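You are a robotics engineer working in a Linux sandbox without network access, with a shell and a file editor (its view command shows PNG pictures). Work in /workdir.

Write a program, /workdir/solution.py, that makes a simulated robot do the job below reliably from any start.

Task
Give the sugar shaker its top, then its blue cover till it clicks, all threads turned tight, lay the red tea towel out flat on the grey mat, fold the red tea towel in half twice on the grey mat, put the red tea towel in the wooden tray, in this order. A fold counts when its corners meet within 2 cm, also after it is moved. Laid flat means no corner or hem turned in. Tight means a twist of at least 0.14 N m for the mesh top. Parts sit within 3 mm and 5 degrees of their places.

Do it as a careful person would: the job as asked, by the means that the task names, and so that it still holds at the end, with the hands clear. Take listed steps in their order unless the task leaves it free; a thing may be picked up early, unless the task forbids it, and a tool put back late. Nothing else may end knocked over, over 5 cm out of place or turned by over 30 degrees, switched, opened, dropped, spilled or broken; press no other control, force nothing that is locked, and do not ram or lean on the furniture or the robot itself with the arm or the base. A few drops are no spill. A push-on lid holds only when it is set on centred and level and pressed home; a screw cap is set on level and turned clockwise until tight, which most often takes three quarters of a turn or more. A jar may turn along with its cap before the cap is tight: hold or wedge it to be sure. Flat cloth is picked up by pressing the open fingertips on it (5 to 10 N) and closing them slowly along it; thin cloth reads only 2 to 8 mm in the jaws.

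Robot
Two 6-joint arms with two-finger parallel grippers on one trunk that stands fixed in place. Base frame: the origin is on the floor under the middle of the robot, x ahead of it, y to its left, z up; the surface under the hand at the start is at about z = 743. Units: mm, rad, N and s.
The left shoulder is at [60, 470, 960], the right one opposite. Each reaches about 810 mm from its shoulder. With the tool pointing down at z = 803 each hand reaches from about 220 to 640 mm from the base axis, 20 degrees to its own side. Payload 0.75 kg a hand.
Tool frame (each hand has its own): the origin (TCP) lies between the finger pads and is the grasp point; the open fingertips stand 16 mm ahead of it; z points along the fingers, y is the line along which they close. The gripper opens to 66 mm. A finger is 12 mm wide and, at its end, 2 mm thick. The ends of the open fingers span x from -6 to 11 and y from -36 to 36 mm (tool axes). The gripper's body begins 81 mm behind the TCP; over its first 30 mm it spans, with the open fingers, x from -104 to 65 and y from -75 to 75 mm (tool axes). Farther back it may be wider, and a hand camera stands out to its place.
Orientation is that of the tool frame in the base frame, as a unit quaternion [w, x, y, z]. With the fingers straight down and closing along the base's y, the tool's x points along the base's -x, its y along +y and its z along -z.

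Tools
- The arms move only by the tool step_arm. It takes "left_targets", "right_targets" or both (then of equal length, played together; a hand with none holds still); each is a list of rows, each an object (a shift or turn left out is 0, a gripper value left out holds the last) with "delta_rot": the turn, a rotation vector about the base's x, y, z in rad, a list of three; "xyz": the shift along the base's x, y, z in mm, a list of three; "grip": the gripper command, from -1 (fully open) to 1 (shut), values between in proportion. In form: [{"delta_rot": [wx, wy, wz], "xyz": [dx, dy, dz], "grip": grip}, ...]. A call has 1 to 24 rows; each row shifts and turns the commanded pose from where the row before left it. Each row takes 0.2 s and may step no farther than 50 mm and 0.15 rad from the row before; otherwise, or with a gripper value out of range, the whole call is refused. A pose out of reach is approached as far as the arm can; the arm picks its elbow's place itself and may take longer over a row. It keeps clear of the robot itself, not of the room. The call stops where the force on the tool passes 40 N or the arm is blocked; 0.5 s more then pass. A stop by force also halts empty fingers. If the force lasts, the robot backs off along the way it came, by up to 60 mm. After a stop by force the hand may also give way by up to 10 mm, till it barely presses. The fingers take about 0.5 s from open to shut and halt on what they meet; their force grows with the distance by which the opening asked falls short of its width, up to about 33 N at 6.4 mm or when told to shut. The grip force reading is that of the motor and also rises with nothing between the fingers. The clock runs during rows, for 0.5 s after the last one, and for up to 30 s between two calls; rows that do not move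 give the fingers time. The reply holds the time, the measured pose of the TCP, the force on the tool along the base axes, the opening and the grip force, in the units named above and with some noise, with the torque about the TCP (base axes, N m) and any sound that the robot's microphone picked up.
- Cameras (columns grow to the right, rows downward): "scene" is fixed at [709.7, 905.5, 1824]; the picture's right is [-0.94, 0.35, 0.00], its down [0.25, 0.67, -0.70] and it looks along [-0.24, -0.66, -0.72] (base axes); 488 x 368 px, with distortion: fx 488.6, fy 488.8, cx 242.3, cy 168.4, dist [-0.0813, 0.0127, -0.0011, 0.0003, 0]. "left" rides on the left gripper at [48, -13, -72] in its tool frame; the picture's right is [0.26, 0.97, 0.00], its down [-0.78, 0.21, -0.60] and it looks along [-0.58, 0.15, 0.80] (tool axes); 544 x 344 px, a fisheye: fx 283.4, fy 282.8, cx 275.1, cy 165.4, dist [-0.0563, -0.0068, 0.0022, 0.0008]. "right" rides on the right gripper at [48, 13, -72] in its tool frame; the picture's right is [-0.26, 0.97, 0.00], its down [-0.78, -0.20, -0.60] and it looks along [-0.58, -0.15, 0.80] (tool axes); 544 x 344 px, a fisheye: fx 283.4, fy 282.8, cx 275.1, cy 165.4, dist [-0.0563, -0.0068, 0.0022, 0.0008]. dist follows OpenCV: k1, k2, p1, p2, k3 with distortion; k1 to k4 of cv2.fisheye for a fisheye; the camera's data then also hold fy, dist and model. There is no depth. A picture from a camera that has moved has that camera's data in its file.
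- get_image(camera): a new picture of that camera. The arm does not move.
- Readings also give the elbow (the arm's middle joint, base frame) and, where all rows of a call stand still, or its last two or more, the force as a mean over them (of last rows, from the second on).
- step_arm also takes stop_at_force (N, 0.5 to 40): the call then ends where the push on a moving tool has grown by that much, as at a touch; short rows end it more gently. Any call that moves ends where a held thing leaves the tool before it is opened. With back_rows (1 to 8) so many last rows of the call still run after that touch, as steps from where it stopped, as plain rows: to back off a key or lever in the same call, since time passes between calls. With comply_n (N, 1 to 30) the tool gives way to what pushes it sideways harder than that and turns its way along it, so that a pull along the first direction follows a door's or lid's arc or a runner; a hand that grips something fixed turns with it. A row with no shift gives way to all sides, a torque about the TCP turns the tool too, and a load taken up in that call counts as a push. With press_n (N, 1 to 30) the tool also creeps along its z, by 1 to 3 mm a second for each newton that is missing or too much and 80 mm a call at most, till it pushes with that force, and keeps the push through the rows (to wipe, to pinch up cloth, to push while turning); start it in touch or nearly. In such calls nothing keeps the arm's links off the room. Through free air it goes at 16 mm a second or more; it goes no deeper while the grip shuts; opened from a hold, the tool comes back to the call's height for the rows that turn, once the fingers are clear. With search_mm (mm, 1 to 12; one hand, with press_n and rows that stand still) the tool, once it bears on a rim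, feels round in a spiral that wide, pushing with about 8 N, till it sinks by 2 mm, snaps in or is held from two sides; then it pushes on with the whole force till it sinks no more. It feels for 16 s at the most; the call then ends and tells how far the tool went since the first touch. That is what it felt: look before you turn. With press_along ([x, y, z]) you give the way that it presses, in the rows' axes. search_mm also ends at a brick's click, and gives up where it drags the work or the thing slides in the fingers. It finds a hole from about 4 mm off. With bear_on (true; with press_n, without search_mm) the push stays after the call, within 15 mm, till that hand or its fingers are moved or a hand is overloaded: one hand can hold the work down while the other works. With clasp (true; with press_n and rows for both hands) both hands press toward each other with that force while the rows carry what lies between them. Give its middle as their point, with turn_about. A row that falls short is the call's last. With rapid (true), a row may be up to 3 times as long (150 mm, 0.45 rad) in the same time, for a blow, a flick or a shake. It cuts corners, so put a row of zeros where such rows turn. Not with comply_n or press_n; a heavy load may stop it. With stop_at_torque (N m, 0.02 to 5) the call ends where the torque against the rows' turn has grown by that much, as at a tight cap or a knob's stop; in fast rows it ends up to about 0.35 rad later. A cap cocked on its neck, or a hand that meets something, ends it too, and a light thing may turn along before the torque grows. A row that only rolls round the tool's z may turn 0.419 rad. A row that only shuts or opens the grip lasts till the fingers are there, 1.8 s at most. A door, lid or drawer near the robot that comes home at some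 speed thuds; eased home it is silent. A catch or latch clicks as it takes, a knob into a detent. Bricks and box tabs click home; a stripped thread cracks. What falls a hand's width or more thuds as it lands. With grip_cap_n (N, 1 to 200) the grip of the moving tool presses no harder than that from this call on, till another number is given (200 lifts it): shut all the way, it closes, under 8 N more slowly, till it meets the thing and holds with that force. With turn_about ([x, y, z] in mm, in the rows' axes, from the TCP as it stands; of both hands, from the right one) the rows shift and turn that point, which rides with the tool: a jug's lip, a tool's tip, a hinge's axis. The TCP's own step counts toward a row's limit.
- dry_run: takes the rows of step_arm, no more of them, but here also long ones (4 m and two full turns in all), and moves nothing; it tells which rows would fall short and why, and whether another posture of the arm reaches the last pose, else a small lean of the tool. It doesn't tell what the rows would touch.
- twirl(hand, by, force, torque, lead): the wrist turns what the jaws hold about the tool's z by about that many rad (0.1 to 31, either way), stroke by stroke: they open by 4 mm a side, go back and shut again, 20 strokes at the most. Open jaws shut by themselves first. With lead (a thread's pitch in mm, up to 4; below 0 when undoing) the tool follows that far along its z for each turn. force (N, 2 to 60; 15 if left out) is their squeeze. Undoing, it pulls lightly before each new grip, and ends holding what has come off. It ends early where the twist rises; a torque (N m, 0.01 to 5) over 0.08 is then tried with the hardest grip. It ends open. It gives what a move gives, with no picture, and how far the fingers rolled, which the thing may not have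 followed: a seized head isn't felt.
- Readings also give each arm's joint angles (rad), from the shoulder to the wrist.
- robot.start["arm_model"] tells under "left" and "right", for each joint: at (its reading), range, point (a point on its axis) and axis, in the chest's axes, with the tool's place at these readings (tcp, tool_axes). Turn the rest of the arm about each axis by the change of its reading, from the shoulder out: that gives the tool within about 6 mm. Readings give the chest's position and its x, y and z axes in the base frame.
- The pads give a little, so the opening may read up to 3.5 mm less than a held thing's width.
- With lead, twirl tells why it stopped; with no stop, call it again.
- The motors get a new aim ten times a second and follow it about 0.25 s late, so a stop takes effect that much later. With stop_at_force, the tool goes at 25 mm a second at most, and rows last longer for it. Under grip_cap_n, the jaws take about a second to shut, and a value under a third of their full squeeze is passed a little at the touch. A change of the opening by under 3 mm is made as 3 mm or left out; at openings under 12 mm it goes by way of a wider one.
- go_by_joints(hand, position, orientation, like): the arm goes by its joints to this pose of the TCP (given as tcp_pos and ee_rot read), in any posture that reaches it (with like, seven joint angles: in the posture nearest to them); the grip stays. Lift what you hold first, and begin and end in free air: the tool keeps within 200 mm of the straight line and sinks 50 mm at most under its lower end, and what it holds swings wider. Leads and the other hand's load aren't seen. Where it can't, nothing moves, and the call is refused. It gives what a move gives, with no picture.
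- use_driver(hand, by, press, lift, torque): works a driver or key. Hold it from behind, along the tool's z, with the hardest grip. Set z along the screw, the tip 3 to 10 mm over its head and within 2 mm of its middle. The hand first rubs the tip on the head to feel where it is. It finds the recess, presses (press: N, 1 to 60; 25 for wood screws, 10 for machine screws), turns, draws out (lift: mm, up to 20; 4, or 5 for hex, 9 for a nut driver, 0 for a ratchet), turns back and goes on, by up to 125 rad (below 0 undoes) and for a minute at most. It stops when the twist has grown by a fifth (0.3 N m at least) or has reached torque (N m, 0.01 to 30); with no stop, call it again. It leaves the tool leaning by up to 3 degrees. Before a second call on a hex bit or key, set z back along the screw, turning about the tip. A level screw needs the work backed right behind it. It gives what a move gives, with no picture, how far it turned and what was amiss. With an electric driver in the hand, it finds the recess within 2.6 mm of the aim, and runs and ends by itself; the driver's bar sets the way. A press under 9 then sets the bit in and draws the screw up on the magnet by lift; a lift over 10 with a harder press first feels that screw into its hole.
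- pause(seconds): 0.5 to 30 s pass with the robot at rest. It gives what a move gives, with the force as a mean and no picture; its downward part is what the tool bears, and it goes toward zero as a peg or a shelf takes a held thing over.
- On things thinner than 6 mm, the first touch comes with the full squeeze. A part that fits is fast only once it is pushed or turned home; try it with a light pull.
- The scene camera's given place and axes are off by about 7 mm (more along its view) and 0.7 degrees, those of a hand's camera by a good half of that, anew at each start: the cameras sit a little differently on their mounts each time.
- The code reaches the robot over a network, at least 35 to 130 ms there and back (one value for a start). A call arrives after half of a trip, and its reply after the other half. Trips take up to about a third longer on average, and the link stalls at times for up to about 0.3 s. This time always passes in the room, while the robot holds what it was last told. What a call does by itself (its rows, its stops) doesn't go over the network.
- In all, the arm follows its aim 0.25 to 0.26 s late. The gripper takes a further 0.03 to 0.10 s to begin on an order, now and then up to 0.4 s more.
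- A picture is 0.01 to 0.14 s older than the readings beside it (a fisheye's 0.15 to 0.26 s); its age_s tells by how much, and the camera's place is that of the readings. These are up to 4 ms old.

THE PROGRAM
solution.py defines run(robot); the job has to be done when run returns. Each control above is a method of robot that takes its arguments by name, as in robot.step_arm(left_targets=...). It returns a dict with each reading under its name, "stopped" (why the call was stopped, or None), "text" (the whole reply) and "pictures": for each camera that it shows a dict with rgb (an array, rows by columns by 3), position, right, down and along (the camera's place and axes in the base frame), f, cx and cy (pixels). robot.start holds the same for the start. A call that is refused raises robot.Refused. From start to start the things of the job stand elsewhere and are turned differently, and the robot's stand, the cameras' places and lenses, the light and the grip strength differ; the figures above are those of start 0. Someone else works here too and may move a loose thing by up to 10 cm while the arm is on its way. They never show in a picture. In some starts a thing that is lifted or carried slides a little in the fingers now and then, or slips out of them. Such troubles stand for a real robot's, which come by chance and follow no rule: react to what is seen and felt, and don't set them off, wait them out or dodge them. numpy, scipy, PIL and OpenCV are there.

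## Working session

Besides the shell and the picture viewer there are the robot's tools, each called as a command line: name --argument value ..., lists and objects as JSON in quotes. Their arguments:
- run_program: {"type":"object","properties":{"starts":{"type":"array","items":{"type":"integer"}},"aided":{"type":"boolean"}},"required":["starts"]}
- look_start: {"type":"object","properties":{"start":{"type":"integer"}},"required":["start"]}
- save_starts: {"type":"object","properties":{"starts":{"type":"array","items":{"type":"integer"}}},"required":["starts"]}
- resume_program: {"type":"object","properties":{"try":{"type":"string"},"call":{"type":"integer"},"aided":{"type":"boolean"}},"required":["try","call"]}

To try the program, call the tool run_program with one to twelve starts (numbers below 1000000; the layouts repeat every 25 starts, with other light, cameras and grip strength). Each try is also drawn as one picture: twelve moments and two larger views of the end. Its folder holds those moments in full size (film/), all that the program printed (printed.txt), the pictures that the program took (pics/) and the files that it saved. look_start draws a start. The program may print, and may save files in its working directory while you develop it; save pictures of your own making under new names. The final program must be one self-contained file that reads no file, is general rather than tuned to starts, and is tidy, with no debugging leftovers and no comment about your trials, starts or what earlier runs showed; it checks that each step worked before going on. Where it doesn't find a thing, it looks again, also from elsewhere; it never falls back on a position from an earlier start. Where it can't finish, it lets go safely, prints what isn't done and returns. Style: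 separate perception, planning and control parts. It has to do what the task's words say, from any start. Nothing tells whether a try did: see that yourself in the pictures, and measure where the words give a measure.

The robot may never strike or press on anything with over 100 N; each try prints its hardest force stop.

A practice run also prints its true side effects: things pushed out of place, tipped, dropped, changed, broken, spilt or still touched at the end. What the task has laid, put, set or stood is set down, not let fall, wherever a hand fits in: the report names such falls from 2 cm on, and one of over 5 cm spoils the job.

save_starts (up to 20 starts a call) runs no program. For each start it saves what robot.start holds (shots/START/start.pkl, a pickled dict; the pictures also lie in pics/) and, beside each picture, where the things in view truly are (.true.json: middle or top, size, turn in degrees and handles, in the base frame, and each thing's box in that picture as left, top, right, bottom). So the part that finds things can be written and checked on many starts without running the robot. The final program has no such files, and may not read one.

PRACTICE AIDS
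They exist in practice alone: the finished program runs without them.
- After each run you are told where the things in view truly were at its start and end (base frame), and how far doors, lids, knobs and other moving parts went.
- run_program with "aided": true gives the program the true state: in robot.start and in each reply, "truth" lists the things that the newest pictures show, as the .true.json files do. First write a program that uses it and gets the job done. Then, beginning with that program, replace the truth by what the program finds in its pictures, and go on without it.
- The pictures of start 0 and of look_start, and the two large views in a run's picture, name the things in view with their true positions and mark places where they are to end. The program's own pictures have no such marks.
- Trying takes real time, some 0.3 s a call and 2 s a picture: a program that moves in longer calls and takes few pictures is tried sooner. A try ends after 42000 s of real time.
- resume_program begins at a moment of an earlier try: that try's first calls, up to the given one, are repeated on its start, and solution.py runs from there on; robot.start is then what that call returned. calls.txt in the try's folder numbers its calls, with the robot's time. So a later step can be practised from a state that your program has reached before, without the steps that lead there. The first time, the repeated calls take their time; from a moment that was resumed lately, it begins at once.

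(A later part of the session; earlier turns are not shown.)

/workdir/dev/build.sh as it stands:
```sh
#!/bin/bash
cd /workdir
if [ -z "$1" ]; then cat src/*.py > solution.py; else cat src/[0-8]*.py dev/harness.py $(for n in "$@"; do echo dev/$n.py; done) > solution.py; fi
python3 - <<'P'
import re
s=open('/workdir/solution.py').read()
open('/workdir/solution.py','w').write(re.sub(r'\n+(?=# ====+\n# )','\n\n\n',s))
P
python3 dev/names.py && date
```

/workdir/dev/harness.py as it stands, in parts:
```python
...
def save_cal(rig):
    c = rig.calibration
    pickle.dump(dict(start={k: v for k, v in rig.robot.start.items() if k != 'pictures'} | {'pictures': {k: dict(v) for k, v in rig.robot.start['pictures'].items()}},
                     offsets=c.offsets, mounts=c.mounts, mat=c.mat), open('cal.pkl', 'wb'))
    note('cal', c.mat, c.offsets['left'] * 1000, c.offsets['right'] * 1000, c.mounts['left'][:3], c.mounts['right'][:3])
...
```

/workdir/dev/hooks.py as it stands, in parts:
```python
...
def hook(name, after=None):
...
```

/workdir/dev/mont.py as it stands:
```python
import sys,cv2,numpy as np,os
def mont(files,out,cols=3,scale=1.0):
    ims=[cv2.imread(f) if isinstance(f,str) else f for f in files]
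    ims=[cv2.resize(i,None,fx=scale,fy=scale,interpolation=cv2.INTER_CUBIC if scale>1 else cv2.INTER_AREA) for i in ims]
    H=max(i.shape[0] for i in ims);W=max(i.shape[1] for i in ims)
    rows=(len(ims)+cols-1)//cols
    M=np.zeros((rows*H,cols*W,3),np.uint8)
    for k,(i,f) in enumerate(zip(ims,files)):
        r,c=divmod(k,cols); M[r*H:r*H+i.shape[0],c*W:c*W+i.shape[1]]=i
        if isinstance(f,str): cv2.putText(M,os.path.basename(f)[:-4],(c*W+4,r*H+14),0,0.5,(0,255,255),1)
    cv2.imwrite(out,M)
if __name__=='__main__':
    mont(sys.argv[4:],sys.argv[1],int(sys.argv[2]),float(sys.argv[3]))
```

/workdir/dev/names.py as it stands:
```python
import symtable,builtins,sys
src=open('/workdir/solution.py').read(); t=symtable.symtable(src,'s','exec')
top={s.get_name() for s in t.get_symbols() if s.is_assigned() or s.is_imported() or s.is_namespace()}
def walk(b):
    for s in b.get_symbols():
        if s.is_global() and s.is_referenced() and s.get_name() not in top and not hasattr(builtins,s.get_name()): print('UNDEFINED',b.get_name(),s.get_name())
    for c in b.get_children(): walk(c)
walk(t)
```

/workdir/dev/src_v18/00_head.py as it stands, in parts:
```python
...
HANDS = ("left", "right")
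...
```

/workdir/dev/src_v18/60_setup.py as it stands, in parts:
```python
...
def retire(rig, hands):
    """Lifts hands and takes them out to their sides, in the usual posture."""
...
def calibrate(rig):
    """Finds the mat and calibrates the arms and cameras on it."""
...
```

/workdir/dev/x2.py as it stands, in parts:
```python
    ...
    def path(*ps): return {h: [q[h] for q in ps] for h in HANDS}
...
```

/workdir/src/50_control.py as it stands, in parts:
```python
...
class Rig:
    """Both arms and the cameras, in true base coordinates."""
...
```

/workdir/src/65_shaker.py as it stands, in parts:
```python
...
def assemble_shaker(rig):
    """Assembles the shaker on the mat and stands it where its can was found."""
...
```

run_program --starts '[1014,1015,1016,1017,1018,1019,1020,1021,1022,1023,1024,1025]'

```text
start 1014: the program ran to its end; ended at 2867 s after 1692 calls; force stops 0; side effects: none; picture: runs/131_start1014/film.png
truly, at the start (base frame, mm): shaker can middle [638.0, -397.0, 781.0], turned -61.0 degrees; mesh top middle [623.0, -489.0, 750.0], turned -87.0 degrees; blue cover middle [679.0, 137.0, 746.0], turned -98.0 degrees; red tea towel middle [428.0, 341.0, 762.0], its own corners [[390.0, 316.0, 742.0], [424.0, 228.0, 741.0], [496.0, 242.0, 770.0], [512.0, 443.0, 741.0]], 26% lying open; grey mat top [443.0, -60.0, 743.0], turned -90.0 degrees; linen tray top [405.0, -459.0, 745.0], turned -96.0 degrees; tea towel middle [68.0, 948.0, 913.0], its own corners [[-46.0, 781.0, 911.0], [-41.0, 783.0, 913.0], [-42.0, 790.0, 914.0], [-42.0, 794.0, 916.0]], 26% lying open; wooden tray middle [405.0, -459.0, 752.0], turned -96.0 degrees
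truly, at the end (base frame, mm): shaker can middle [567.0, -3.0, 784.0], turned -15.0 degrees; mesh top middle [567.0, -3.0, 825.0], turned 154.0 degrees; blue cover middle [642.0, -419.0, 746.0], turned -103.0 degrees; red tea towel middle [406.0, -470.0, 751.0], its own corners [[355.0, -361.0, 754.0], [357.0, -362.0, 749.0], [358.0, -370.0, 755.0], [350.0, -373.0, 758.0]], 25% lying open; grey mat top [443.0, -60.0, 743.0], turned -90.0 degrees; linen tray top [406.0, -459.0, 745.0], turned -96.0 degrees; wooden tray middle [406.0, -459.0, 752.0], turned -96.0 degrees; tea towel middle [68.0, 948.0, 913.0], its own corners [[-46.0, 781.0, 911.0], [-41.0, 783.0, 913.0], [-42.0, 790.0, 914.0], [-42.0, 794.0, 916.0]], 26% lying open
Setback: the towel did not open
Setback: the folded towel's corners do not meet
Setback: the folded towel's corners do not meet
Setback: the folded towel's corners do not meet
Setback: the towel did not open
Setback: the folded towel's corners do not meet
Setback: the folded towel's corners do not meet

start 1015: the program ran to its end; ended at 588 s after 363 calls; force stops 0; side effects: none; picture: runs/131_start1015/film.png
truly, at the start (base frame, mm): shaker can middle [699.0, -345.0, 781.0], turned -62.0 degrees; mesh top middle [674.0, -456.0, 750.0], turned -102.0 degrees; blue cover middle [594.0, 268.0, 746.0], turned -63.0 degrees; red tea towel middle [428.0, 341.0, 762.0], its own corners [[390.0, 315.0, 742.0], [424.0, 227.0, 741.0], [496.0, 242.0, 770.0], [512.0, 443.0, 741.0]], 26% lying open; grey mat top [443.0, -60.0, 743.0], turned -90.0 degrees; linen tray top [419.0, -444.0, 745.0], turned -93.0 degrees; wooden tray middle [419.0, -444.0, 752.0], turned -93.0 degrees
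truly, at the end (base frame, mm): shaker can middle [701.0, -346.0, 781.0], turned -77.0 degrees; mesh top middle [701.0, -346.0, 822.0], turned 73.0 degrees; blue cover middle [701.0, -346.0, 831.0], turned -152.0 degrees; red tea towel middle [444.0, -462.0, 750.0], its own corners [[377.0, -376.0, 751.0], [366.0, -375.0, 749.0], [368.0, -368.0, 747.0], [367.0, -368.0, 746.0]], 26% lying open; grey mat top [443.0, -60.0, 743.0], turned -90.0 degrees; linen tray top [419.0, -444.0, 745.0], turned -93.0 degrees; wooden tray middle [419.0, -444.0, 752.0], turned -93.0 degrees

start 1016: the program ran to its end; ended at 114 s after 85 calls; force stops 0; side effects: none; picture: runs/131_start1016/film.png
truly, at the start (base frame, mm): shaker can middle [717.0, -352.0, 781.0], turned -85.0 degrees; mesh top middle [639.0, -351.0, 750.0], turned -95.0 degrees; blue cover middle [575.0, 277.0, 746.0], turned -89.0 degrees; red tea towel middle [428.0, 341.0, 762.0], its own corners [[390.0, 315.0, 742.0], [424.0, 227.0, 741.0], [496.0, 242.0, 770.0], [512.0, 443.0, 741.0]], 26% lying open; grey mat top [443.0, -60.0, 743.0], turned -90.0 degrees; linen tray top [414.0, -444.0, 745.0], turned -85.0 degrees; wooden tray middle [414.0, -444.0, 752.0], turned -85.0 degrees
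truly, at the end (base frame, mm): shaker can middle [801.0, -323.0, 781.0], turned -85.0 degrees; mesh top middle [639.0, -351.0, 750.0], turned -95.0 degrees; blue cover middle [575.0, 277.0, 746.0], turned -89.0 degrees; red tea towel middle [428.0, 341.0, 762.0], its own corners [[390.0, 315.0, 742.0], [424.0, 227.0, 741.0], [496.0, 242.0, 770.0], [512.0, 443.0, 741.0]], 26% lying open; grey mat top [443.0, -60.0, 743.0], turned -90.0 degrees; linen tray top [414.0, -444.0, 745.0], turned -85.0 degrees; wooden tray middle [414.0, -444.0, 752.0], turned -85.0 degrees
Setback: the shaker can is not where it was
Setback: the shaker can is not where it was
Setback: the shaker can is not where it was
Setback: the shaker can is not where it was
Setback: the shaker can is not where it was
Stopped: the shaker can is not where it was
Not done: give the sugar shaker its top and its cover
Not done: lay out and fold the red tea towel and put it in the tray

start 1017: the program ran to its end; ended at 2446 s after 1424 calls; force stops 0; side effects: none; picture: runs/131_start1017/film.png
truly, at the start (base frame, mm): shaker can middle [686.0, -259.0, 781.0], turned -70.0 degrees; mesh top middle [601.0, -468.0, 750.0], turned -103.0 degrees; blue cover middle [678.0, 161.0, 746.0], turned -104.0 degrees; red tea towel middle [428.0, 341.0, 762.0], its own corners [[390.0, 316.0, 742.0], [424.0, 228.0, 741.0], [496.0, 242.0, 770.0], [512.0, 443.0, 741.0]], 26% lying open; grey mat top [443.0, -60.0, 743.0], turned -90.0 degrees; linen tray top [408.0, -430.0, 745.0], turned -90.0 degrees; tea towel middle [68.0, 948.0, 913.0], its own corners [[-46.0, 781.0, 911.0], [-41.0, 783.0, 913.0], [-42.0, 790.0, 914.0], [-42.0, 794.0, 916.0]], 26% lying open; wooden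 tray middle [408.0, -430.0, 752.0], turned -90.0 degrees
truly, at the end (base frame, mm): shaker can middle [687.0, -258.0, 781.0], turned -85.0 degrees; mesh top middle [687.0, -258.0, 822.0], turned 78.0 degrees; blue cover middle [687.0, -258.0, 832.0], turned -139.0 degrees; red tea towel middle [416.0, -427.0, 748.0], its own corners [[335.0, -347.0, 754.0], [329.0, -345.0, 752.0], [332.0, -340.0, 748.0], [332.0, -339.0, 746.0]], 26% lying open; grey mat top [443.0, -60.0, 743.0], turned -90.0 degrees; linen tray top [408.0, -430.0, 745.0], turned -90.0 degrees; wooden tray middle [408.0, -430.0, 752.0], turned -90.0 degrees
Setback: the shaker can is not where it was
Setback: the folded towel bulges as over a corner that is turned in
Setback: the towel did not come to lie flat
Setback: the fingers did not get the corner of the folded towel

start 1018: the program ran to its end; ended at 1884 s after 1138 calls; force stops 0; side effects: none; picture: runs/131_start1018/film.png
truly, at the start (base frame, mm): shaker can middle [714.0, -275.0, 781.0], turned -123.0 degrees; mesh top middle [622.0, -384.0, 750.0], turned -88.0 degrees; blue cover middle [656.0, 219.0, 746.0], turned -59.0 degrees; red tea towel middle [428.0, 341.0, 762.0], its own corners [[390.0, 316.0, 742.0], [424.0, 228.0, 741.0], [496.0, 242.0, 770.0], [512.0, 443.0, 741.0]], 26% lying open; grey mat top [443.0, -60.0, 743.0], turned -90.0 degrees; linen tray top [409.0, -445.0, 745.0], turned -93.0 degrees; tea towel middle [68.0, 948.0, 913.0], its own corners [[-46.0, 781.0, 911.0], [-41.0, 783.0, 913.0], [-42.0, 790.0, 914.0], [-42.0, 794.0, 916.0]], 26% lying open
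truly, at the end (base frame, mm): shaker can middle [717.0, -273.0, 781.0], turned -91.0 degrees; mesh top middle [717.0, -273.0, 822.0], turned 172.0 degrees; blue cover middle [717.0, -273.0, 831.0], turned -101.0 degrees; red tea towel middle [406.0, -447.0, 749.0], its own corners [[316.0, -374.0, 750.0], [323.0, -370.0, 751.0], [317.0, -361.0, 746.0], [317.0, -361.0, 748.0]], 27% lying open; grey mat top [443.0, -60.0, 743.0], turned -90.0 degrees; linen tray top [411.0, -446.0, 745.0], turned -92.0 degrees; wooden tray middle [411.0, -446.0, 752.0], turned -92.0 degrees
Setback: the mesh top did not screw tight
Setback: the folded towel bulges as over a corner that is turned in
Setback: the folded towel bulges as over a corner that is turned in
Setback: the towel did not open
Setback: the folded towel's corners do not meet
Setback: the folded towel's corners do not meet

start 1019: the program ran to its end; ended at 649 s after 396 calls; force stops 0; side effects: none; picture: runs/131_start1019/film.png
truly, at the start (base frame, mm): shaker can middle [636.0, -298.0, 781.0], turned -121.0 degrees; mesh top middle [736.0, -350.0, 750.0], turned -62.0 degrees; blue cover middle [707.0, 240.0, 746.0], turned -79.0 degrees; red tea towel middle [428.0, 441.0, 762.0], its own corners [[390.0, 415.0, 742.0], [424.0, 327.0, 741.0], [496.0, 342.0, 770.0], [512.0, 543.0, 741.0]], 26% lying open; grey mat top [443.0, 40.0, 743.0], turned -90.0 degrees; linen tray top [423.0, -376.0, 745.0], turned -89.0 degrees; tea towel middle [68.0, 1048.0, 913.0], its own corners [[-46.0, 881.0, 911.0], [-41.0, 883.0, 913.0], [-42.0, 890.0, 914.0], [-42.0, 894.0, 916.0]], 26% lying open
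truly, at the end (base frame, mm): shaker can middle [635.0, -298.0, 781.0], turned -152.0 degrees; mesh top middle [635.0, -298.0, 822.0], turned 81.0 degrees; blue cover middle [635.0, -298.0, 831.0], turned -125.0 degrees; red tea towel middle [437.0, -388.0, 749.0], its own corners [[359.0, -301.0, 751.0], [354.0, -301.0, 749.0], [358.0, -302.0, 748.0], [357.0, -301.0, 746.0]], 26% lying open; grey mat top [443.0, 40.0, 743.0], turned -90.0 degrees; linen tray top [423.0, -376.0, 745.0], turned -89.0 degrees; wooden tray middle [423.0, -376.0, 752.0], turned -89.0 degrees
Setback: the mesh top is not where it was

start 1020: the program ran to its end; ended at 1616 s after 987 calls; force stops 0; side effects: none; picture: runs/131_start1020/film.png
truly, at the start (base frame, mm): shaker can middle [713.0, -286.0, 781.0], turned -63.0 degrees; mesh top middle [676.0, -445.0, 750.0], turned -63.0 degrees; blue cover middle [566.0, 233.0, 746.0], turned -100.0 degrees; red tea towel middle [428.0, 341.0, 762.0], its own corners [[390.0, 315.0, 742.0], [424.0, 227.0, 741.0], [496.0, 242.0, 770.0], [512.0, 443.0, 741.0]], 26% lying open; grey mat top [443.0, -60.0, 743.0], turned -90.0 degrees; linen tray top [418.0, -440.0, 745.0], turned -91.0 degrees; wooden tray middle [418.0, -440.0, 752.0], turned -91.0 degrees
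truly, at the end (base frame, mm): shaker can middle [713.0, -284.0, 781.0], turned -72.0 degrees; mesh top middle [713.0, -284.0, 822.0], turned 129.0 degrees; blue cover middle [713.0, -284.0, 831.0], turned 175.0 degrees; red tea towel middle [428.0, -448.0, 750.0], its own corners [[338.0, -371.0, 748.0], [341.0, -368.0, 750.0], [344.0, -370.0, 746.0], [341.0, -370.0, 748.0]], 25% lying open; grey mat top [443.0, -60.0, 743.0], turned -90.0 degrees; linen tray top [420.0, -441.0, 745.0], turned -91.0 degrees; wooden tray middle [420.0, -441.0, 752.0], turned -91.0 degrees
Setback: the folded towel's corners do not meet
Setback: the folded towel's corners do not meet
Setback: the folded towel's corners do not meet

start 1021: the program ran to its end; ended at 616 s after 405 calls; force stops 0; side effects: none; picture: runs/131_start1021/film.png
truly, at the start (base frame, mm): shaker can middle [643.0, -390.0, 781.0], turned -58.0 degrees; mesh top middle [677.0, -487.0, 750.0], turned -103.0 degrees; blue cover middle [694.0, 235.0, 746.0], turned -61.0 degrees; red tea towel middle [428.0, 341.0, 762.0], its own corners [[390.0, 315.0, 742.0], [424.0, 227.0, 741.0], [496.0, 242.0, 770.0], [512.0, 443.0, 741.0]], 26% lying open; grey mat top [443.0, -60.0, 743.0], turned -90.0 degrees; linen tray top [408.0, -450.0, 745.0], turned -99.0 degrees; tea towel middle [68.0, 948.0, 913.0], its own corners [[-46.0, 781.0, 911.0], [-41.0, 783.0, 913.0], [-42.0, 790.0, 914.0], [-42.0, 794.0, 916.0]], 26% lying open; wooden tray middle [408.0, -450.0, 752.0], turned -99.0 degrees
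truly, at the end (base frame, mm): shaker can middle [642.0, -390.0, 781.0], turned -86.0 degrees; mesh top middle [642.0, -390.0, 822.0], turned 46.0 degrees; blue cover middle [642.0, -390.0, 831.0], turned -115.0 degrees; red tea towel middle [405.0, -451.0, 750.0], its own corners [[324.0, -369.0, 750.0], [326.0, -367.0, 750.0], [327.0, -359.0, 746.0], [327.0, -358.0, 748.0]], 26% lying open; grey mat top [443.0, -60.0, 743.0], turned -90.0 degrees; linen tray top [408.0, -450.0, 745.0], turned -99.0 degrees; wooden tray middle [408.0, -450.0, 752.0], turned -99.0 degrees
Setback: the blue cover slipped out of the fingers

start 1022: the program ran to its end; ended at 1168 s after 696 calls; force stops 0; side effects: none; picture: runs/131_start1022/film.png
truly, at the start (base frame, mm): shaker can middle [729.0, -315.0, 781.0], turned -100.0 degrees; mesh top middle [608.0, -394.0, 750.0], turned -77.0 degrees; blue cover middle [680.0, 227.0, 746.0], turned -100.0 degrees; red tea towel middle [428.0, 341.0, 762.0], its own corners [[390.0, 316.0, 742.0], [424.0, 228.0, 741.0], [496.0, 242.0, 770.0], [512.0, 443.0, 741.0]], 26% lying open; grey mat top [443.0, -60.0, 743.0], turned -90.0 degrees; linen tray top [410.0, -454.0, 745.0], turned -86.0 degrees; wooden tray middle [410.0, -454.0, 752.0], turned -86.0 degrees; tea towel middle [68.0, 948.0, 913.0], its own corners [[-46.0, 781.0, 911.0], [-41.0, 783.0, 913.0], [-42.0, 790.0, 914.0], [-42.0, 794.0, 916.0]], 26% lying open
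truly, at the end (base frame, mm): shaker can middle [727.0, -314.0, 781.0], turned -126.0 degrees; mesh top middle [727.0, -314.0, 822.0], turned 83.0 degrees; blue cover middle [727.0, -314.0, 831.0], turned -146.0 degrees; red tea towel middle [433.0, -462.0, 751.0], its own corners [[356.0, -375.0, 755.0], [354.0, -374.0, 750.0], [357.0, -375.0, 747.0], [359.0, -374.0, 746.0]], 24% lying open; grey mat top [443.0, -60.0, 743.0], turned -90.0 degrees; linen tray top [410.0, -454.0, 745.0], turned -86.0 degrees; wooden tray middle [410.0, -454.0, 752.0], turned -86.0 degrees
Setback: the first fold did not come out square
Setback: the folded towel's corners do not meet

start 1023: the program ran to its end; ended at 518 s after 345 calls; force stops 0; side effects: none; picture: runs/131_start1023/film.png
truly, at the start (base frame, mm): shaker can middle [667.0, -305.0, 781.0], turned -79.0 degrees; mesh top middle [659.0, -408.0, 750.0], turned -77.0 degrees; blue cover middle [691.0, 242.0, 746.0], turned -72.0 degrees; red tea towel middle [428.0, 441.0, 762.0], its own corners [[390.0, 415.0, 742.0], [424.0, 327.0, 741.0], [496.0, 342.0, 770.0], [512.0, 543.0, 741.0]], 26% lying open; grey mat top [443.0, 40.0, 743.0], turned -90.0 degrees; linen tray top [419.0, -369.0, 745.0], turned -87.0 degrees
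truly, at the end (base frame, mm): shaker can middle [668.0, -305.0, 781.0], turned -107.0 degrees; mesh top middle [668.0, -305.0, 822.0], turned 84.0 degrees; blue cover middle [668.0, -305.0, 831.0], turned -160.0 degrees; red tea towel middle [415.0, -377.0, 749.0], its own corners [[320.0, -313.0, 751.0], [321.0, -312.0, 750.0], [314.0, -314.0, 749.0], [315.0, -310.0, 746.0]], 27% lying open; grey mat top [443.0, 40.0, 743.0], turned -90.0 degrees; linen tray top [424.0, -371.0, 745.0], turned -86.0 degrees; wooden tray middle [424.0, -371.0, 752.0], turned -86.0 degrees

start 1024: the program ran to its end; ended at 1026 s after 615 calls; force stops 0; side effects: none; picture: runs/131_start1024/film.png
truly, at the start (base frame, mm): shaker can middle [734.0, -231.0, 781.0], turned -65.0 degrees; mesh top middle [631.0, -424.0, 750.0], turned -67.0 degrees; blue cover middle [731.0, 278.0, 746.0], turned -120.0 degrees; red tea towel middle [428.0, 441.0, 762.0], its own corners [[390.0, 415.0, 742.0], [424.0, 327.0, 741.0], [496.0, 342.0, 770.0], [512.0, 543.0, 741.0]], 26% lying open; grey mat top [443.0, 40.0, 743.0], turned -90.0 degrees; linen tray top [415.0, -365.0, 745.0], turned -85.0 degrees; tea towel middle [68.0, 1048.0, 913.0], its own corners [[-46.0, 881.0, 911.0], [-41.0, 883.0, 913.0], [-42.0, 890.0, 914.0], [-42.0, 894.0, 916.0]], 26% lying open; wooden tray middle [415.0, -365.0, 752.0], turned -85.0 degrees
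truly, at the end (base frame, mm): shaker can middle [732.0, -231.0, 781.0], turned -91.0 degrees; mesh top middle [732.0, -231.0, 822.0], turned 136.0 degrees; blue cover middle [732.0, -231.0, 832.0], turned -123.0 degrees; red tea towel middle [419.0, -383.0, 750.0], its own corners [[311.0, -336.0, 746.0], [311.0, -336.0, 749.0], [311.0, -339.0, 751.0], [315.0, -333.0, 751.0]], 25% lying open; grey mat top [443.0, 40.0, 743.0], turned -90.0 degrees; linen tray top [418.0, -366.0, 745.0], turned -85.0 degrees; wooden tray middle [418.0, -366.0, 752.0], turned -85.0 degrees
Setback: the folded towel bulges as over a corner that is turned in

start 1025: the program ran to its end; ended at 1249 s after 758 calls; force stops 0; side effects: none; picture: runs/131_start1025/film.png
truly, at the start (base frame, mm): shaker can middle [610.0, -385.0, 781.0], turned -101.0 degrees; mesh top middle [704.0, -457.0, 750.0], turned -82.0 degrees; blue cover middle [725.0, 241.0, 746.0], turned -55.0 degrees; red tea towel middle [428.0, 341.0, 762.0], its own corners [[390.0, 315.0, 742.0], [424.0, 227.0, 741.0], [496.0, 242.0, 770.0], [512.0, 443.0, 741.0]], 26% lying open; grey mat top [443.0, -60.0, 743.0], turned -90.0 degrees; linen tray top [399.0, -454.0, 745.0], turned -86.0 degrees; tea towel middle [68.0, 948.0, 913.0], its own corners [[-46.0, 781.0, 911.0], [-41.0, 783.0, 913.0], [-42.0, 790.0, 914.0], [-42.0, 794.0, 916.0]], 26% lying open
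truly, at the end (base frame, mm): shaker can middle [611.0, -386.0, 781.0], turned -134.0 degrees; mesh top middle [611.0, -386.0, 822.0], turned 80.0 degrees; blue cover middle [611.0, -386.0, 831.0], turned -104.0 degrees; red tea towel middle [403.0, -452.0, 749.0], its own corners [[316.0, -374.0, 746.0], [313.0, -373.0, 747.0], [308.0, -380.0, 750.0], [316.0, -375.0, 752.0]], 26% lying open; grey mat top [443.0, -60.0, 743.0], turned -90.0 degrees; linen tray top [399.0, -454.0, 745.0], turned -86.0 degrees; wooden tray middle [399.0, -454.0, 752.0], turned -86.0 degrees
Setback: the folded towel bulges as over a corner that is turned in
Setback: the hanging towel's lowest corner was missed
Setback: the first fold did not come out square
```

```bash
cd /workdir; ls runs/131_start1014; ls runs/131_start1014/pics | grep png | sed -n 1,75p | tr '\n' ' '; sed -n 120,200p runs/131_start1014/calls.txt | cut -c1-200
```

```text
calls.txt
film
film.png
pics
printed.txt
solution.py
000_left.png 000_right.png 000_scene.png 003_scene.png 005_left.png 006_right.png 009_left.png 010_right.png 012_left.png 013_right.png 015_left.png 017_right.png 019_left.png 020_right.png 022_left.png 023_right.png 026_left.png 027_right.png 031_scene.png 034_right.png 036_right.png 039_right.png 041_right.png 044_right.png 046_right.png 050_right.png 057_right.png 062_right.png 070_right.png 073_right.png 077_right.png 081_right.png 088_right.png 097_right.png 1000_left.png 1011_right.png 1013_right.png 1015_right.png 1018_right.png 1020_right.png 1029_right.png 102_right.png 1031_right.png 1041_left.png 1043_left.png 1045_left.png 1048_left.png 1050_left.png 1057_scene.png 1061_left.png 1063_left.png 107_right.png 1081_left.png 1082_right.png 1084_left.png 1085_right.png 1093_scene.png 1095_right.png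 1097_right.png 109_right.png 1100_left.png 1112_right.png 1114_right.png 1116_right.png 1119_right.png 111_right.png 1121_right.png 1129_right.png 1131_right.png 1141_left.png 1144_left.png 1146_left.png 1149_left.png 1151_left.png 1158_scene.png 120 171.9 s step_arm
121 173.9 s step_arm
122 175.0 s pause
123 175.1 s get_image
124 176.8 s step_arm
125 178.2 s step_arm
126 179.2 s step_arm
127 180.6 s step_arm
128 180.7 s get_image
129 182.1 s step_arm
130 186.3 s step_arm
131 187.4 s pause
132 187.5 s get_image
133 191.1 s step_arm
134 191.2 s get_image
135 193.2 s step_arm
136 193.2 s get_image
137 194.9 s step_arm
138 196.8 s step_arm
139 196.8 s get_image
140 198.2 s step_arm
141 199.6 s step_arm
142 199.7 s get_image
143 200.9 s step_arm
144 201.9 s step_arm
145 205.5 s step_arm
146 205.6 s get_image
147 206.9 s step_arm
148 208.3 s step_arm
149 209.3 s step_arm
150 210.7 s step_arm
151 213.1 s step_arm
152 214.9 s step_arm
153 215.0 s get_image
154 216.3 s step_arm
155 217.5 s step_arm
156 218.7 s step_arm
157 220.1 s step_arm
158 220.2 s get_image
159 221.4 s step_arm
160 223.0 s step_arm
161 225.0 s step_arm
162 225.1 s get_image
163 227.3 s step_arm
164 227.4 s get_image
165 229.5 s step_arm
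166 229.6 s get_image
167 231.2 s step_arm
168 232.4 s step_arm
169 233.6 s step_arm
170 234.7 s step_arm
171 235.9 s step_arm
172 237.3 s step_arm
173 238.1 s step_arm
174 239.1 s step_arm
175 240.5 s step_arm
176 241.3 s step_arm
177 243.3 s step_arm
178 243.4 s get_image
179 245.4 s step_arm
180 245.5 s get_image
181 250.8 s step_arm
182 254.4 s step_arm
183 256.2 s step_arm
184 256.3 s get_image
185 257.7 s step_arm
186 258.9 s step_arm
187 260.1 s step_arm
188 261.2 s step_arm
189 262.8 s step_arm
190 262.9 s get_image
191 264.2 s step_arm
192 265.4 s step_arm
193 267.1 s step_arm
194 268.2 s step_arm
195 273.0 s step_arm
196 273.1 s get_image
197 274.4 s step_arm
198 275.8 s step_arm
199 276.8 s step_arm
200 278.4 s step_arm
```

View /workdir/runs/131_start1014/film.png

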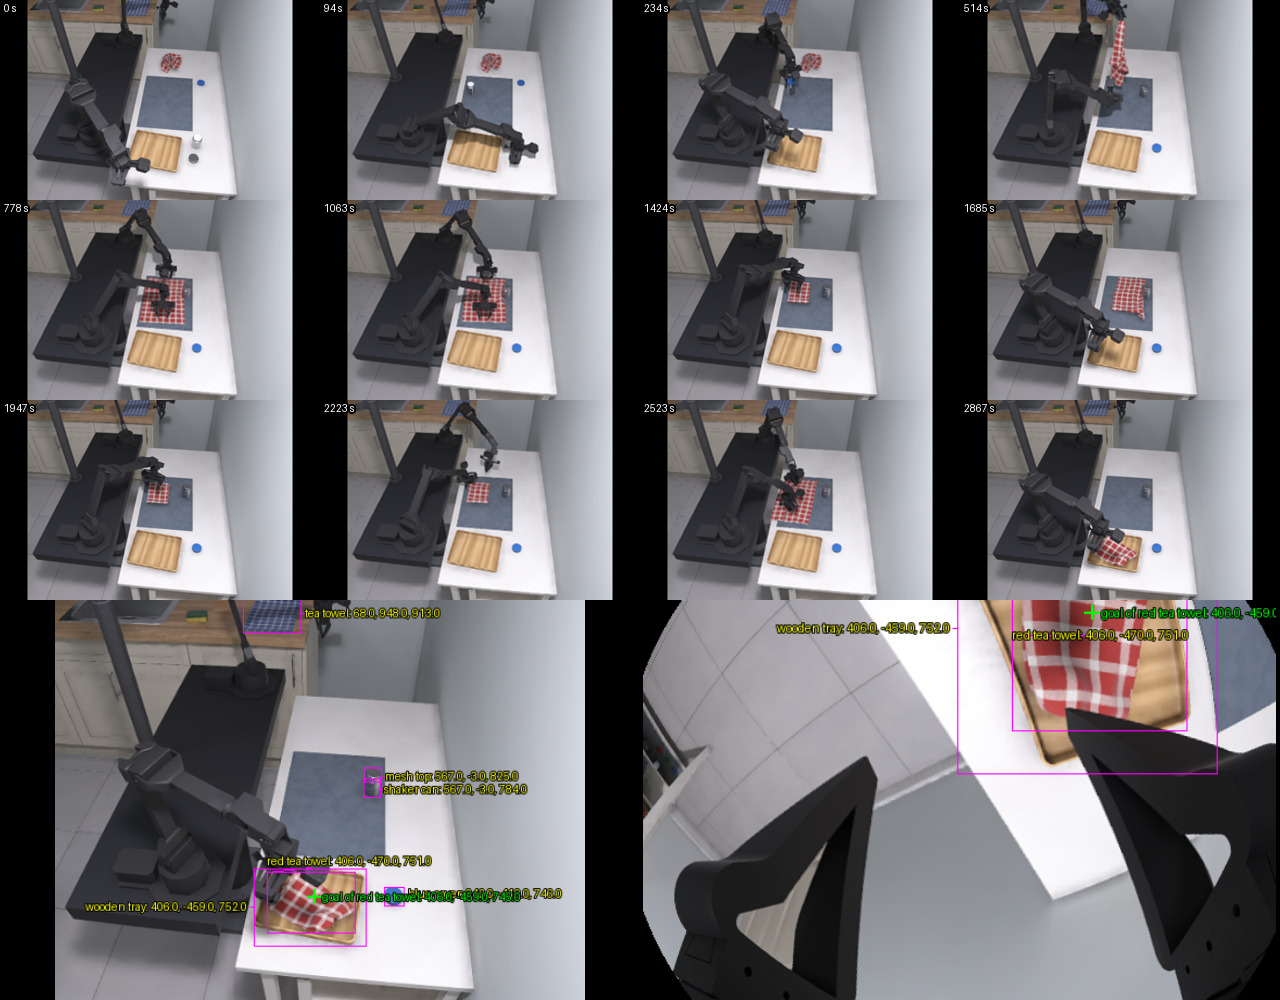

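```bash
cd /workdir/dev; cat > vp.py <<'E'
import sys,glob,cv2,os,re
from mont import mont
ims=[]
for a in sys.argv[3:]:
    run,lo,hi=a.split(':')
    fs=sorted([(int(os.path.basename(f).split('_')[0]),f) for f in glob.glob(f'/workdir/runs/{run}/pics/*.png')])
    for n,f in fs:
        if int(lo)<=n<=int(hi):
            im=cv2.imread(f); t=os.path.basename(f)[:-4]
            cv2.putText(im,t,(4,18),0,0.7,(0,0,0),3); cv2.putText(im,t,(4,18),0,0.7,(0,255,255),1); ims.append(im)
mont(ims,'/workdir/view/a.png',int(sys.argv[1]),float(sys.argv[2]))
E
python3 vp.py 3 0.85 131_start1014:158:202; sed -n 200,210p ../runs/131_start1014/calls.txt; cat ../runs/131_start1014/pics/184_right.json
```

```text
200 278.4 s step_arm
201 279.3 s step_arm
202 281.7 s step_arm
203 282.8 s pause
204 282.8 s get_image
205 286.1 s step_arm
206 286.2 s get_image
207 288.8 s step_arm
208 288.9 s get_image
209 290.8 s step_arm
210 292.2 s step_armcat: ../runs/131_start1014/pics/184_right.json: No such file or directory
```

View /workdir/view/a.png

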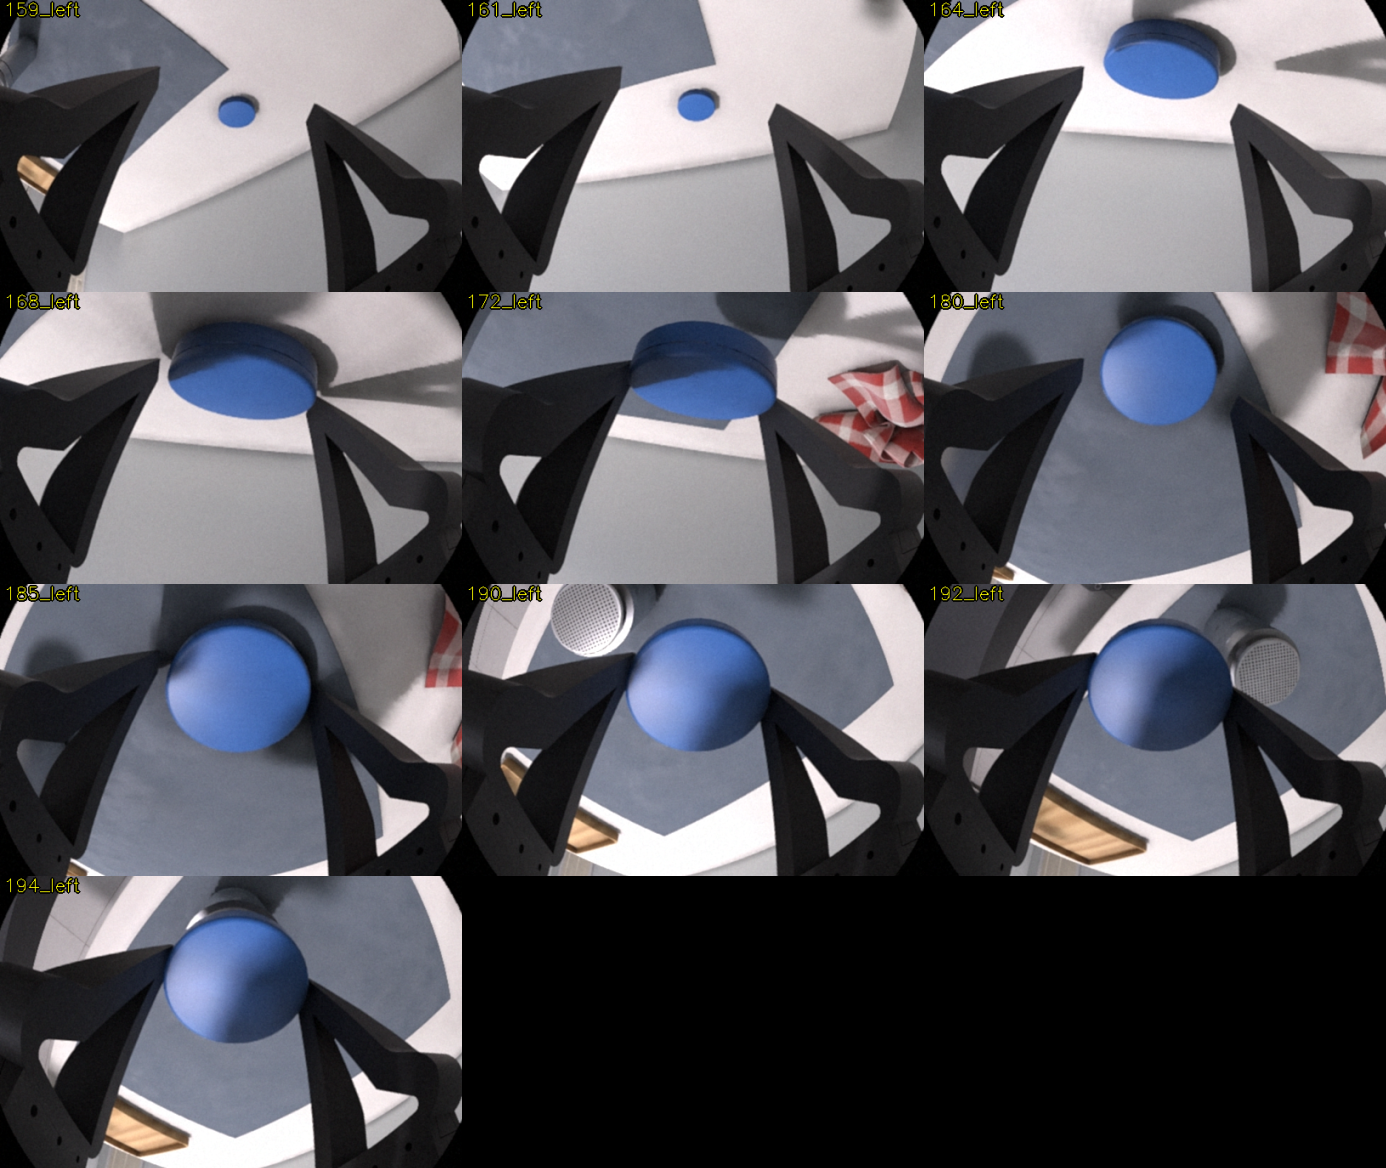

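```bash
cd /workdir/dev; python3 vp.py 3 0.85 131_start1014:195:245
```

```text
(no output)
```

View /workdir/view/a.png

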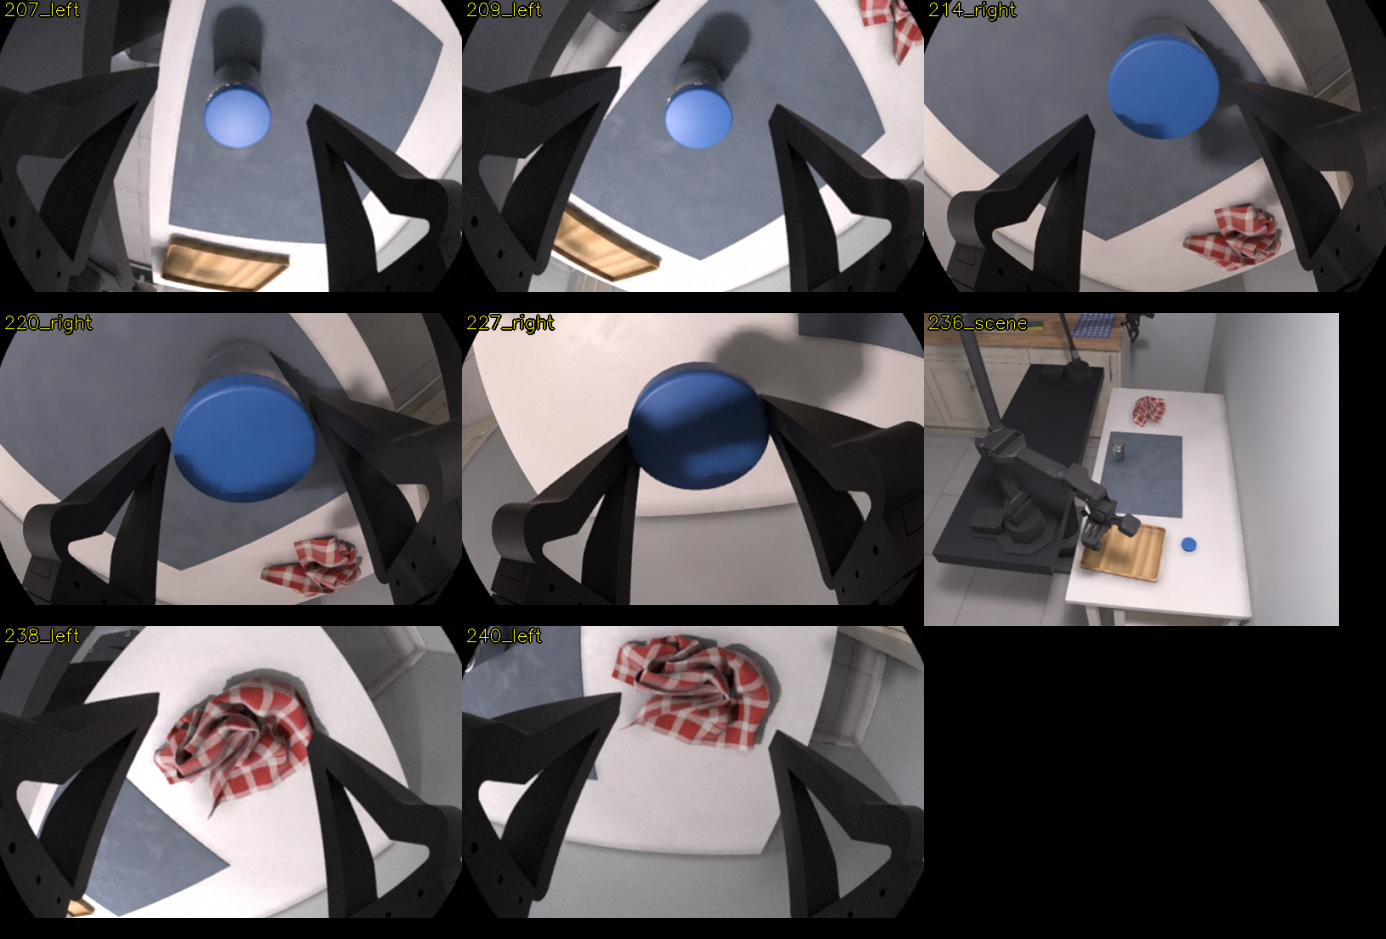

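```bash
cd /workdir; cat dev/s6.py dev/hooks.py; dev/build.sh hooks hooks2 s6; sed -n 160,178p runs/131_start1014/calls.txt | tr '\n' ';'; grep -h "heard" runs/125_*/log.txt runs/12[34]_*/log.txt | sed 's/.*heard/heard/' | sed 's/[0-9.]\+/N/g' | sort | uniq -c
```

```text
LIMIT = 900
for _n in ('move_part', 'turn_over', 'screw_on_top', 'click_on_cover', 'assemble_shaker'): hook(_n)
hook('lies_overturned', lambda r, cam, part, *a: f"{r} {thing(part.name)['tilt']}")
_set_on = set_on
DONE = set()
def set_on(rig, hand, part, foot, base, base_foot, roll=0.0):
    if part.name not in DONE:
        DONE.add(part.name)
        turn_over(rig, hand, part, grip_part(rig, hand, part, foot, upright(rig.arms[hand], foot), roll)[0])
        raise Failure('flipped on purpose')
    return _set_on(rig, hand, part, foot, base, base_foot, roll)
def experiment(robot):
    rig = Rig(robot); calibrate(rig); save_cal(rig)
    assemble_shaker(rig); retire(rig, HANDS)
def corners():
    return to_cal(np.array(thing('red tea towel')['own_corners'], float))
def cs(): return corners().astype(int).tolist()
def hook(name, after=None):
    f = globals()[name]
    def g(*a, **k):
        try:
            r = f(*a, **k)
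        except Failure as e:
            note('>> <', name, 'FAILED', e); raise
        note('>> <', name, after(r, *a) if after else '')
        return r
    globals()[name] = g
def grips(rig, look=True):
    if look and STATE['truth']: snap(rig, 'truth', 'scene')
    out = []
    for h, a in rig.arms.items():
        if a.opening < 30:
            d = length(corners() - a.tip) if STATE['truth'] else np.zeros(1)
            out.append(f"{h[0]}:w{a.opening} tip{a.tip.astype(int)} c{d.argmin()}@{d.min():.0f}")
    return ' '.join(out)
def run_number():
    import re
    return int(re.search(r'/(\d+)_[^/]*$', os.getcwd()).group(1))
def tell(rig, tag, *cams):
    snap(rig, tag, *(cams or ('scene',)))
    t = thing('red tea towel')
    note('>>', tag, cs(), 'top', t['top_z'], 'open', t['lies_open'], grips(rig, False))
def named_corners():
    c = corners(); m = c.mean(0)
    return {(f, h): int(np.argmax((c - m)[:, 0] * (1 if f == 'far' else -1) + (c - m)[:, 1] * SIDE[h])) for f in ('far', 'near') for h in HANDS}
V = open('/workdir/dev/variant').read().split()
def spread4():
    c = corners(); return max(length(a - b) for a in c for b in c).round(1)
def pairs():
    c = corners(); return (c[0] - c[1]).round().tolist(), (c[3] - c[2]).round().tolist()
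def sides():
    c = corners(); return length(c - np.roll(c, -1, 0)).round().astype(int).tolist()
def finger_pose(point, axes, opening):
    s = -np.sign(axes[2, 1]) or 1.0
    return frame(np.asarray(point, float) - axes[:3, :3] @ (TIP + [0, s * opening / 2, 0]), axes[:3, :3])
hook("pinch", lambda r, rig, poses, *a: f"{r} aim {[carry(p, TIP).astype(int) for p in poses.values() if p is not None]} lean {[round(float(np.arccos(-p[2,2])),2) for p in poses.values() if p is not None]} {grips(rig)}")
hook('catch_lowest_corner', lambda r, rig, *a: f"span {r:.0f} {grips(rig)}")
hook('stretch_diagonal'); hook('draw_over_edges')
hook('lay_by_hem', lambda r, rig, end: end)
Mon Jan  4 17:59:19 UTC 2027
160 223.0 s step_arm;161 225.0 s step_arm;162 225.1 s get_image;163 227.3 s step_arm;164 227.4 s get_image;165 229.5 s step_arm;166 229.6 s get_image;167 231.2 s step_arm;168 232.4 s step_arm;169 233.6 s step_arm;170 234.7 s step_arm;171 235.9 s step_arm;172 237.3 s step_arm;173 238.1 s step_arm;174 239.1 s step_arm;175 240.5 s step_arm;176 241.3 s step_arm;177 243.3 s step_arm;178 243.4 s get_image;     15 heard: snap 
      2 heard: snap stops so far: N, the hardest at N N 
      1 heard: thud 
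```

```bash
cd /workdir; cat > dev/s7.py <<'E'
LIMIT = 900
for _n in ('move_part', 'turn_over', 'screw_on_top', 'click_on_cover', 'assemble_shaker'): hook(_n)
hook('fit_part', lambda r, cams, part, guess, *a: f"{part.name} {part.level} score {r[1]:.2f} at {r[0][:3, 3]} guess {guess}")
def experiment(robot):
    rig = Rig(robot); calibrate(rig); save_cal(rig)
    assemble_shaker(rig); retire(rig, HANDS)
E
dev/build.sh hooks hooks2 s7
```

```text
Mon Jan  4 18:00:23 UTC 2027
```

run_program --starts '[1014,1016]' --aided true

```text
start 1014: the program ran to its end; ended at 297 s after 212 calls; force stops 0; side effects: none; picture: runs/132_start1014/film.png
truly, at the start (base frame, mm): shaker can middle [638.0, -397.0, 781.0], turned -61.0 degrees; mesh top middle [623.0, -489.0, 750.0], turned -87.0 degrees; blue cover middle [679.0, 137.0, 746.0], turned -98.0 degrees; red tea towel middle [428.0, 341.0, 762.0], its own corners [[390.0, 316.0, 742.0], [424.0, 228.0, 741.0], [496.0, 242.0, 770.0], [512.0, 443.0, 741.0]], 26% lying open; grey mat top [443.0, -60.0, 743.0], turned -90.0 degrees; linen tray top [405.0, -459.0, 745.0], turned -96.0 degrees; tea towel middle [68.0, 948.0, 913.0], its own corners [[-46.0, 781.0, 911.0], [-41.0, 783.0, 913.0], [-42.0, 790.0, 914.0], [-42.0, 794.0, 916.0]], 26% lying open; wooden tray middle [405.0, -459.0, 752.0], turned -96.0 degrees
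truly, at the end (base frame, mm): shaker can middle [636.0, -395.0, 781.0], turned -62.0 degrees; mesh top middle [636.0, -395.0, 822.0], turned 102.0 degrees; blue cover middle [636.0, -395.0, 831.0], turned -144.0 degrees; red tea towel middle [428.0, 341.0, 762.0], its own corners [[390.0, 316.0, 742.0], [424.0, 228.0, 741.0], [496.0, 242.0, 770.0], [512.0, 443.0, 741.0]], 26% lying open; grey mat top [443.0, -60.0, 743.0], turned -90.0 degrees; linen tray top [405.0, -459.0, 745.0], turned -96.0 degrees; wooden tray middle [405.0, -459.0, 752.0], turned -96.0 degrees; tea towel middle [68.0, 948.0, 913.0], its own corners [[-46.0, 781.0, 911.0], [-41.0, 783.0, 913.0], [-42.0, 790.0, 914.0], [-42.0, 794.0, 916.0]], 26% lying open

start 1016: the program ran to its end; ended at 291 s after 207 calls; force stops 0; side effects: none; picture: runs/132_start1016/film.png
truly, at the start (base frame, mm): shaker can middle [717.0, -352.0, 781.0], turned -85.0 degrees; mesh top middle [639.0, -351.0, 750.0], turned -95.0 degrees; blue cover middle [575.0, 277.0, 746.0], turned -89.0 degrees; red tea towel middle [428.0, 341.0, 762.0], its own corners [[390.0, 315.0, 742.0], [424.0, 227.0, 741.0], [496.0, 242.0, 770.0], [512.0, 443.0, 741.0]], 26% lying open; grey mat top [443.0, -60.0, 743.0], turned -90.0 degrees; linen tray top [414.0, -444.0, 745.0], turned -85.0 degrees; wooden tray middle [414.0, -444.0, 752.0], turned -85.0 degrees
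truly, at the end (base frame, mm): shaker can middle [721.0, -351.0, 781.0], turned -95.0 degrees; mesh top middle [721.0, -351.0, 822.0], turned 77.0 degrees; blue cover middle [721.0, -351.0, 831.0], turned 180.0 degrees; red tea towel middle [428.0, 341.0, 762.0], its own corners [[390.0, 315.0, 742.0], [424.0, 227.0, 741.0], [496.0, 242.0, 770.0], [512.0, 443.0, 741.0]], 26% lying open; grey mat top [443.0, -60.0, 743.0], turned -90.0 degrees; linen tray top [414.0, -444.0, 745.0], turned -85.0 degrees; wooden tray middle [414.0, -444.0, 752.0], turned -85.0 degrees
```

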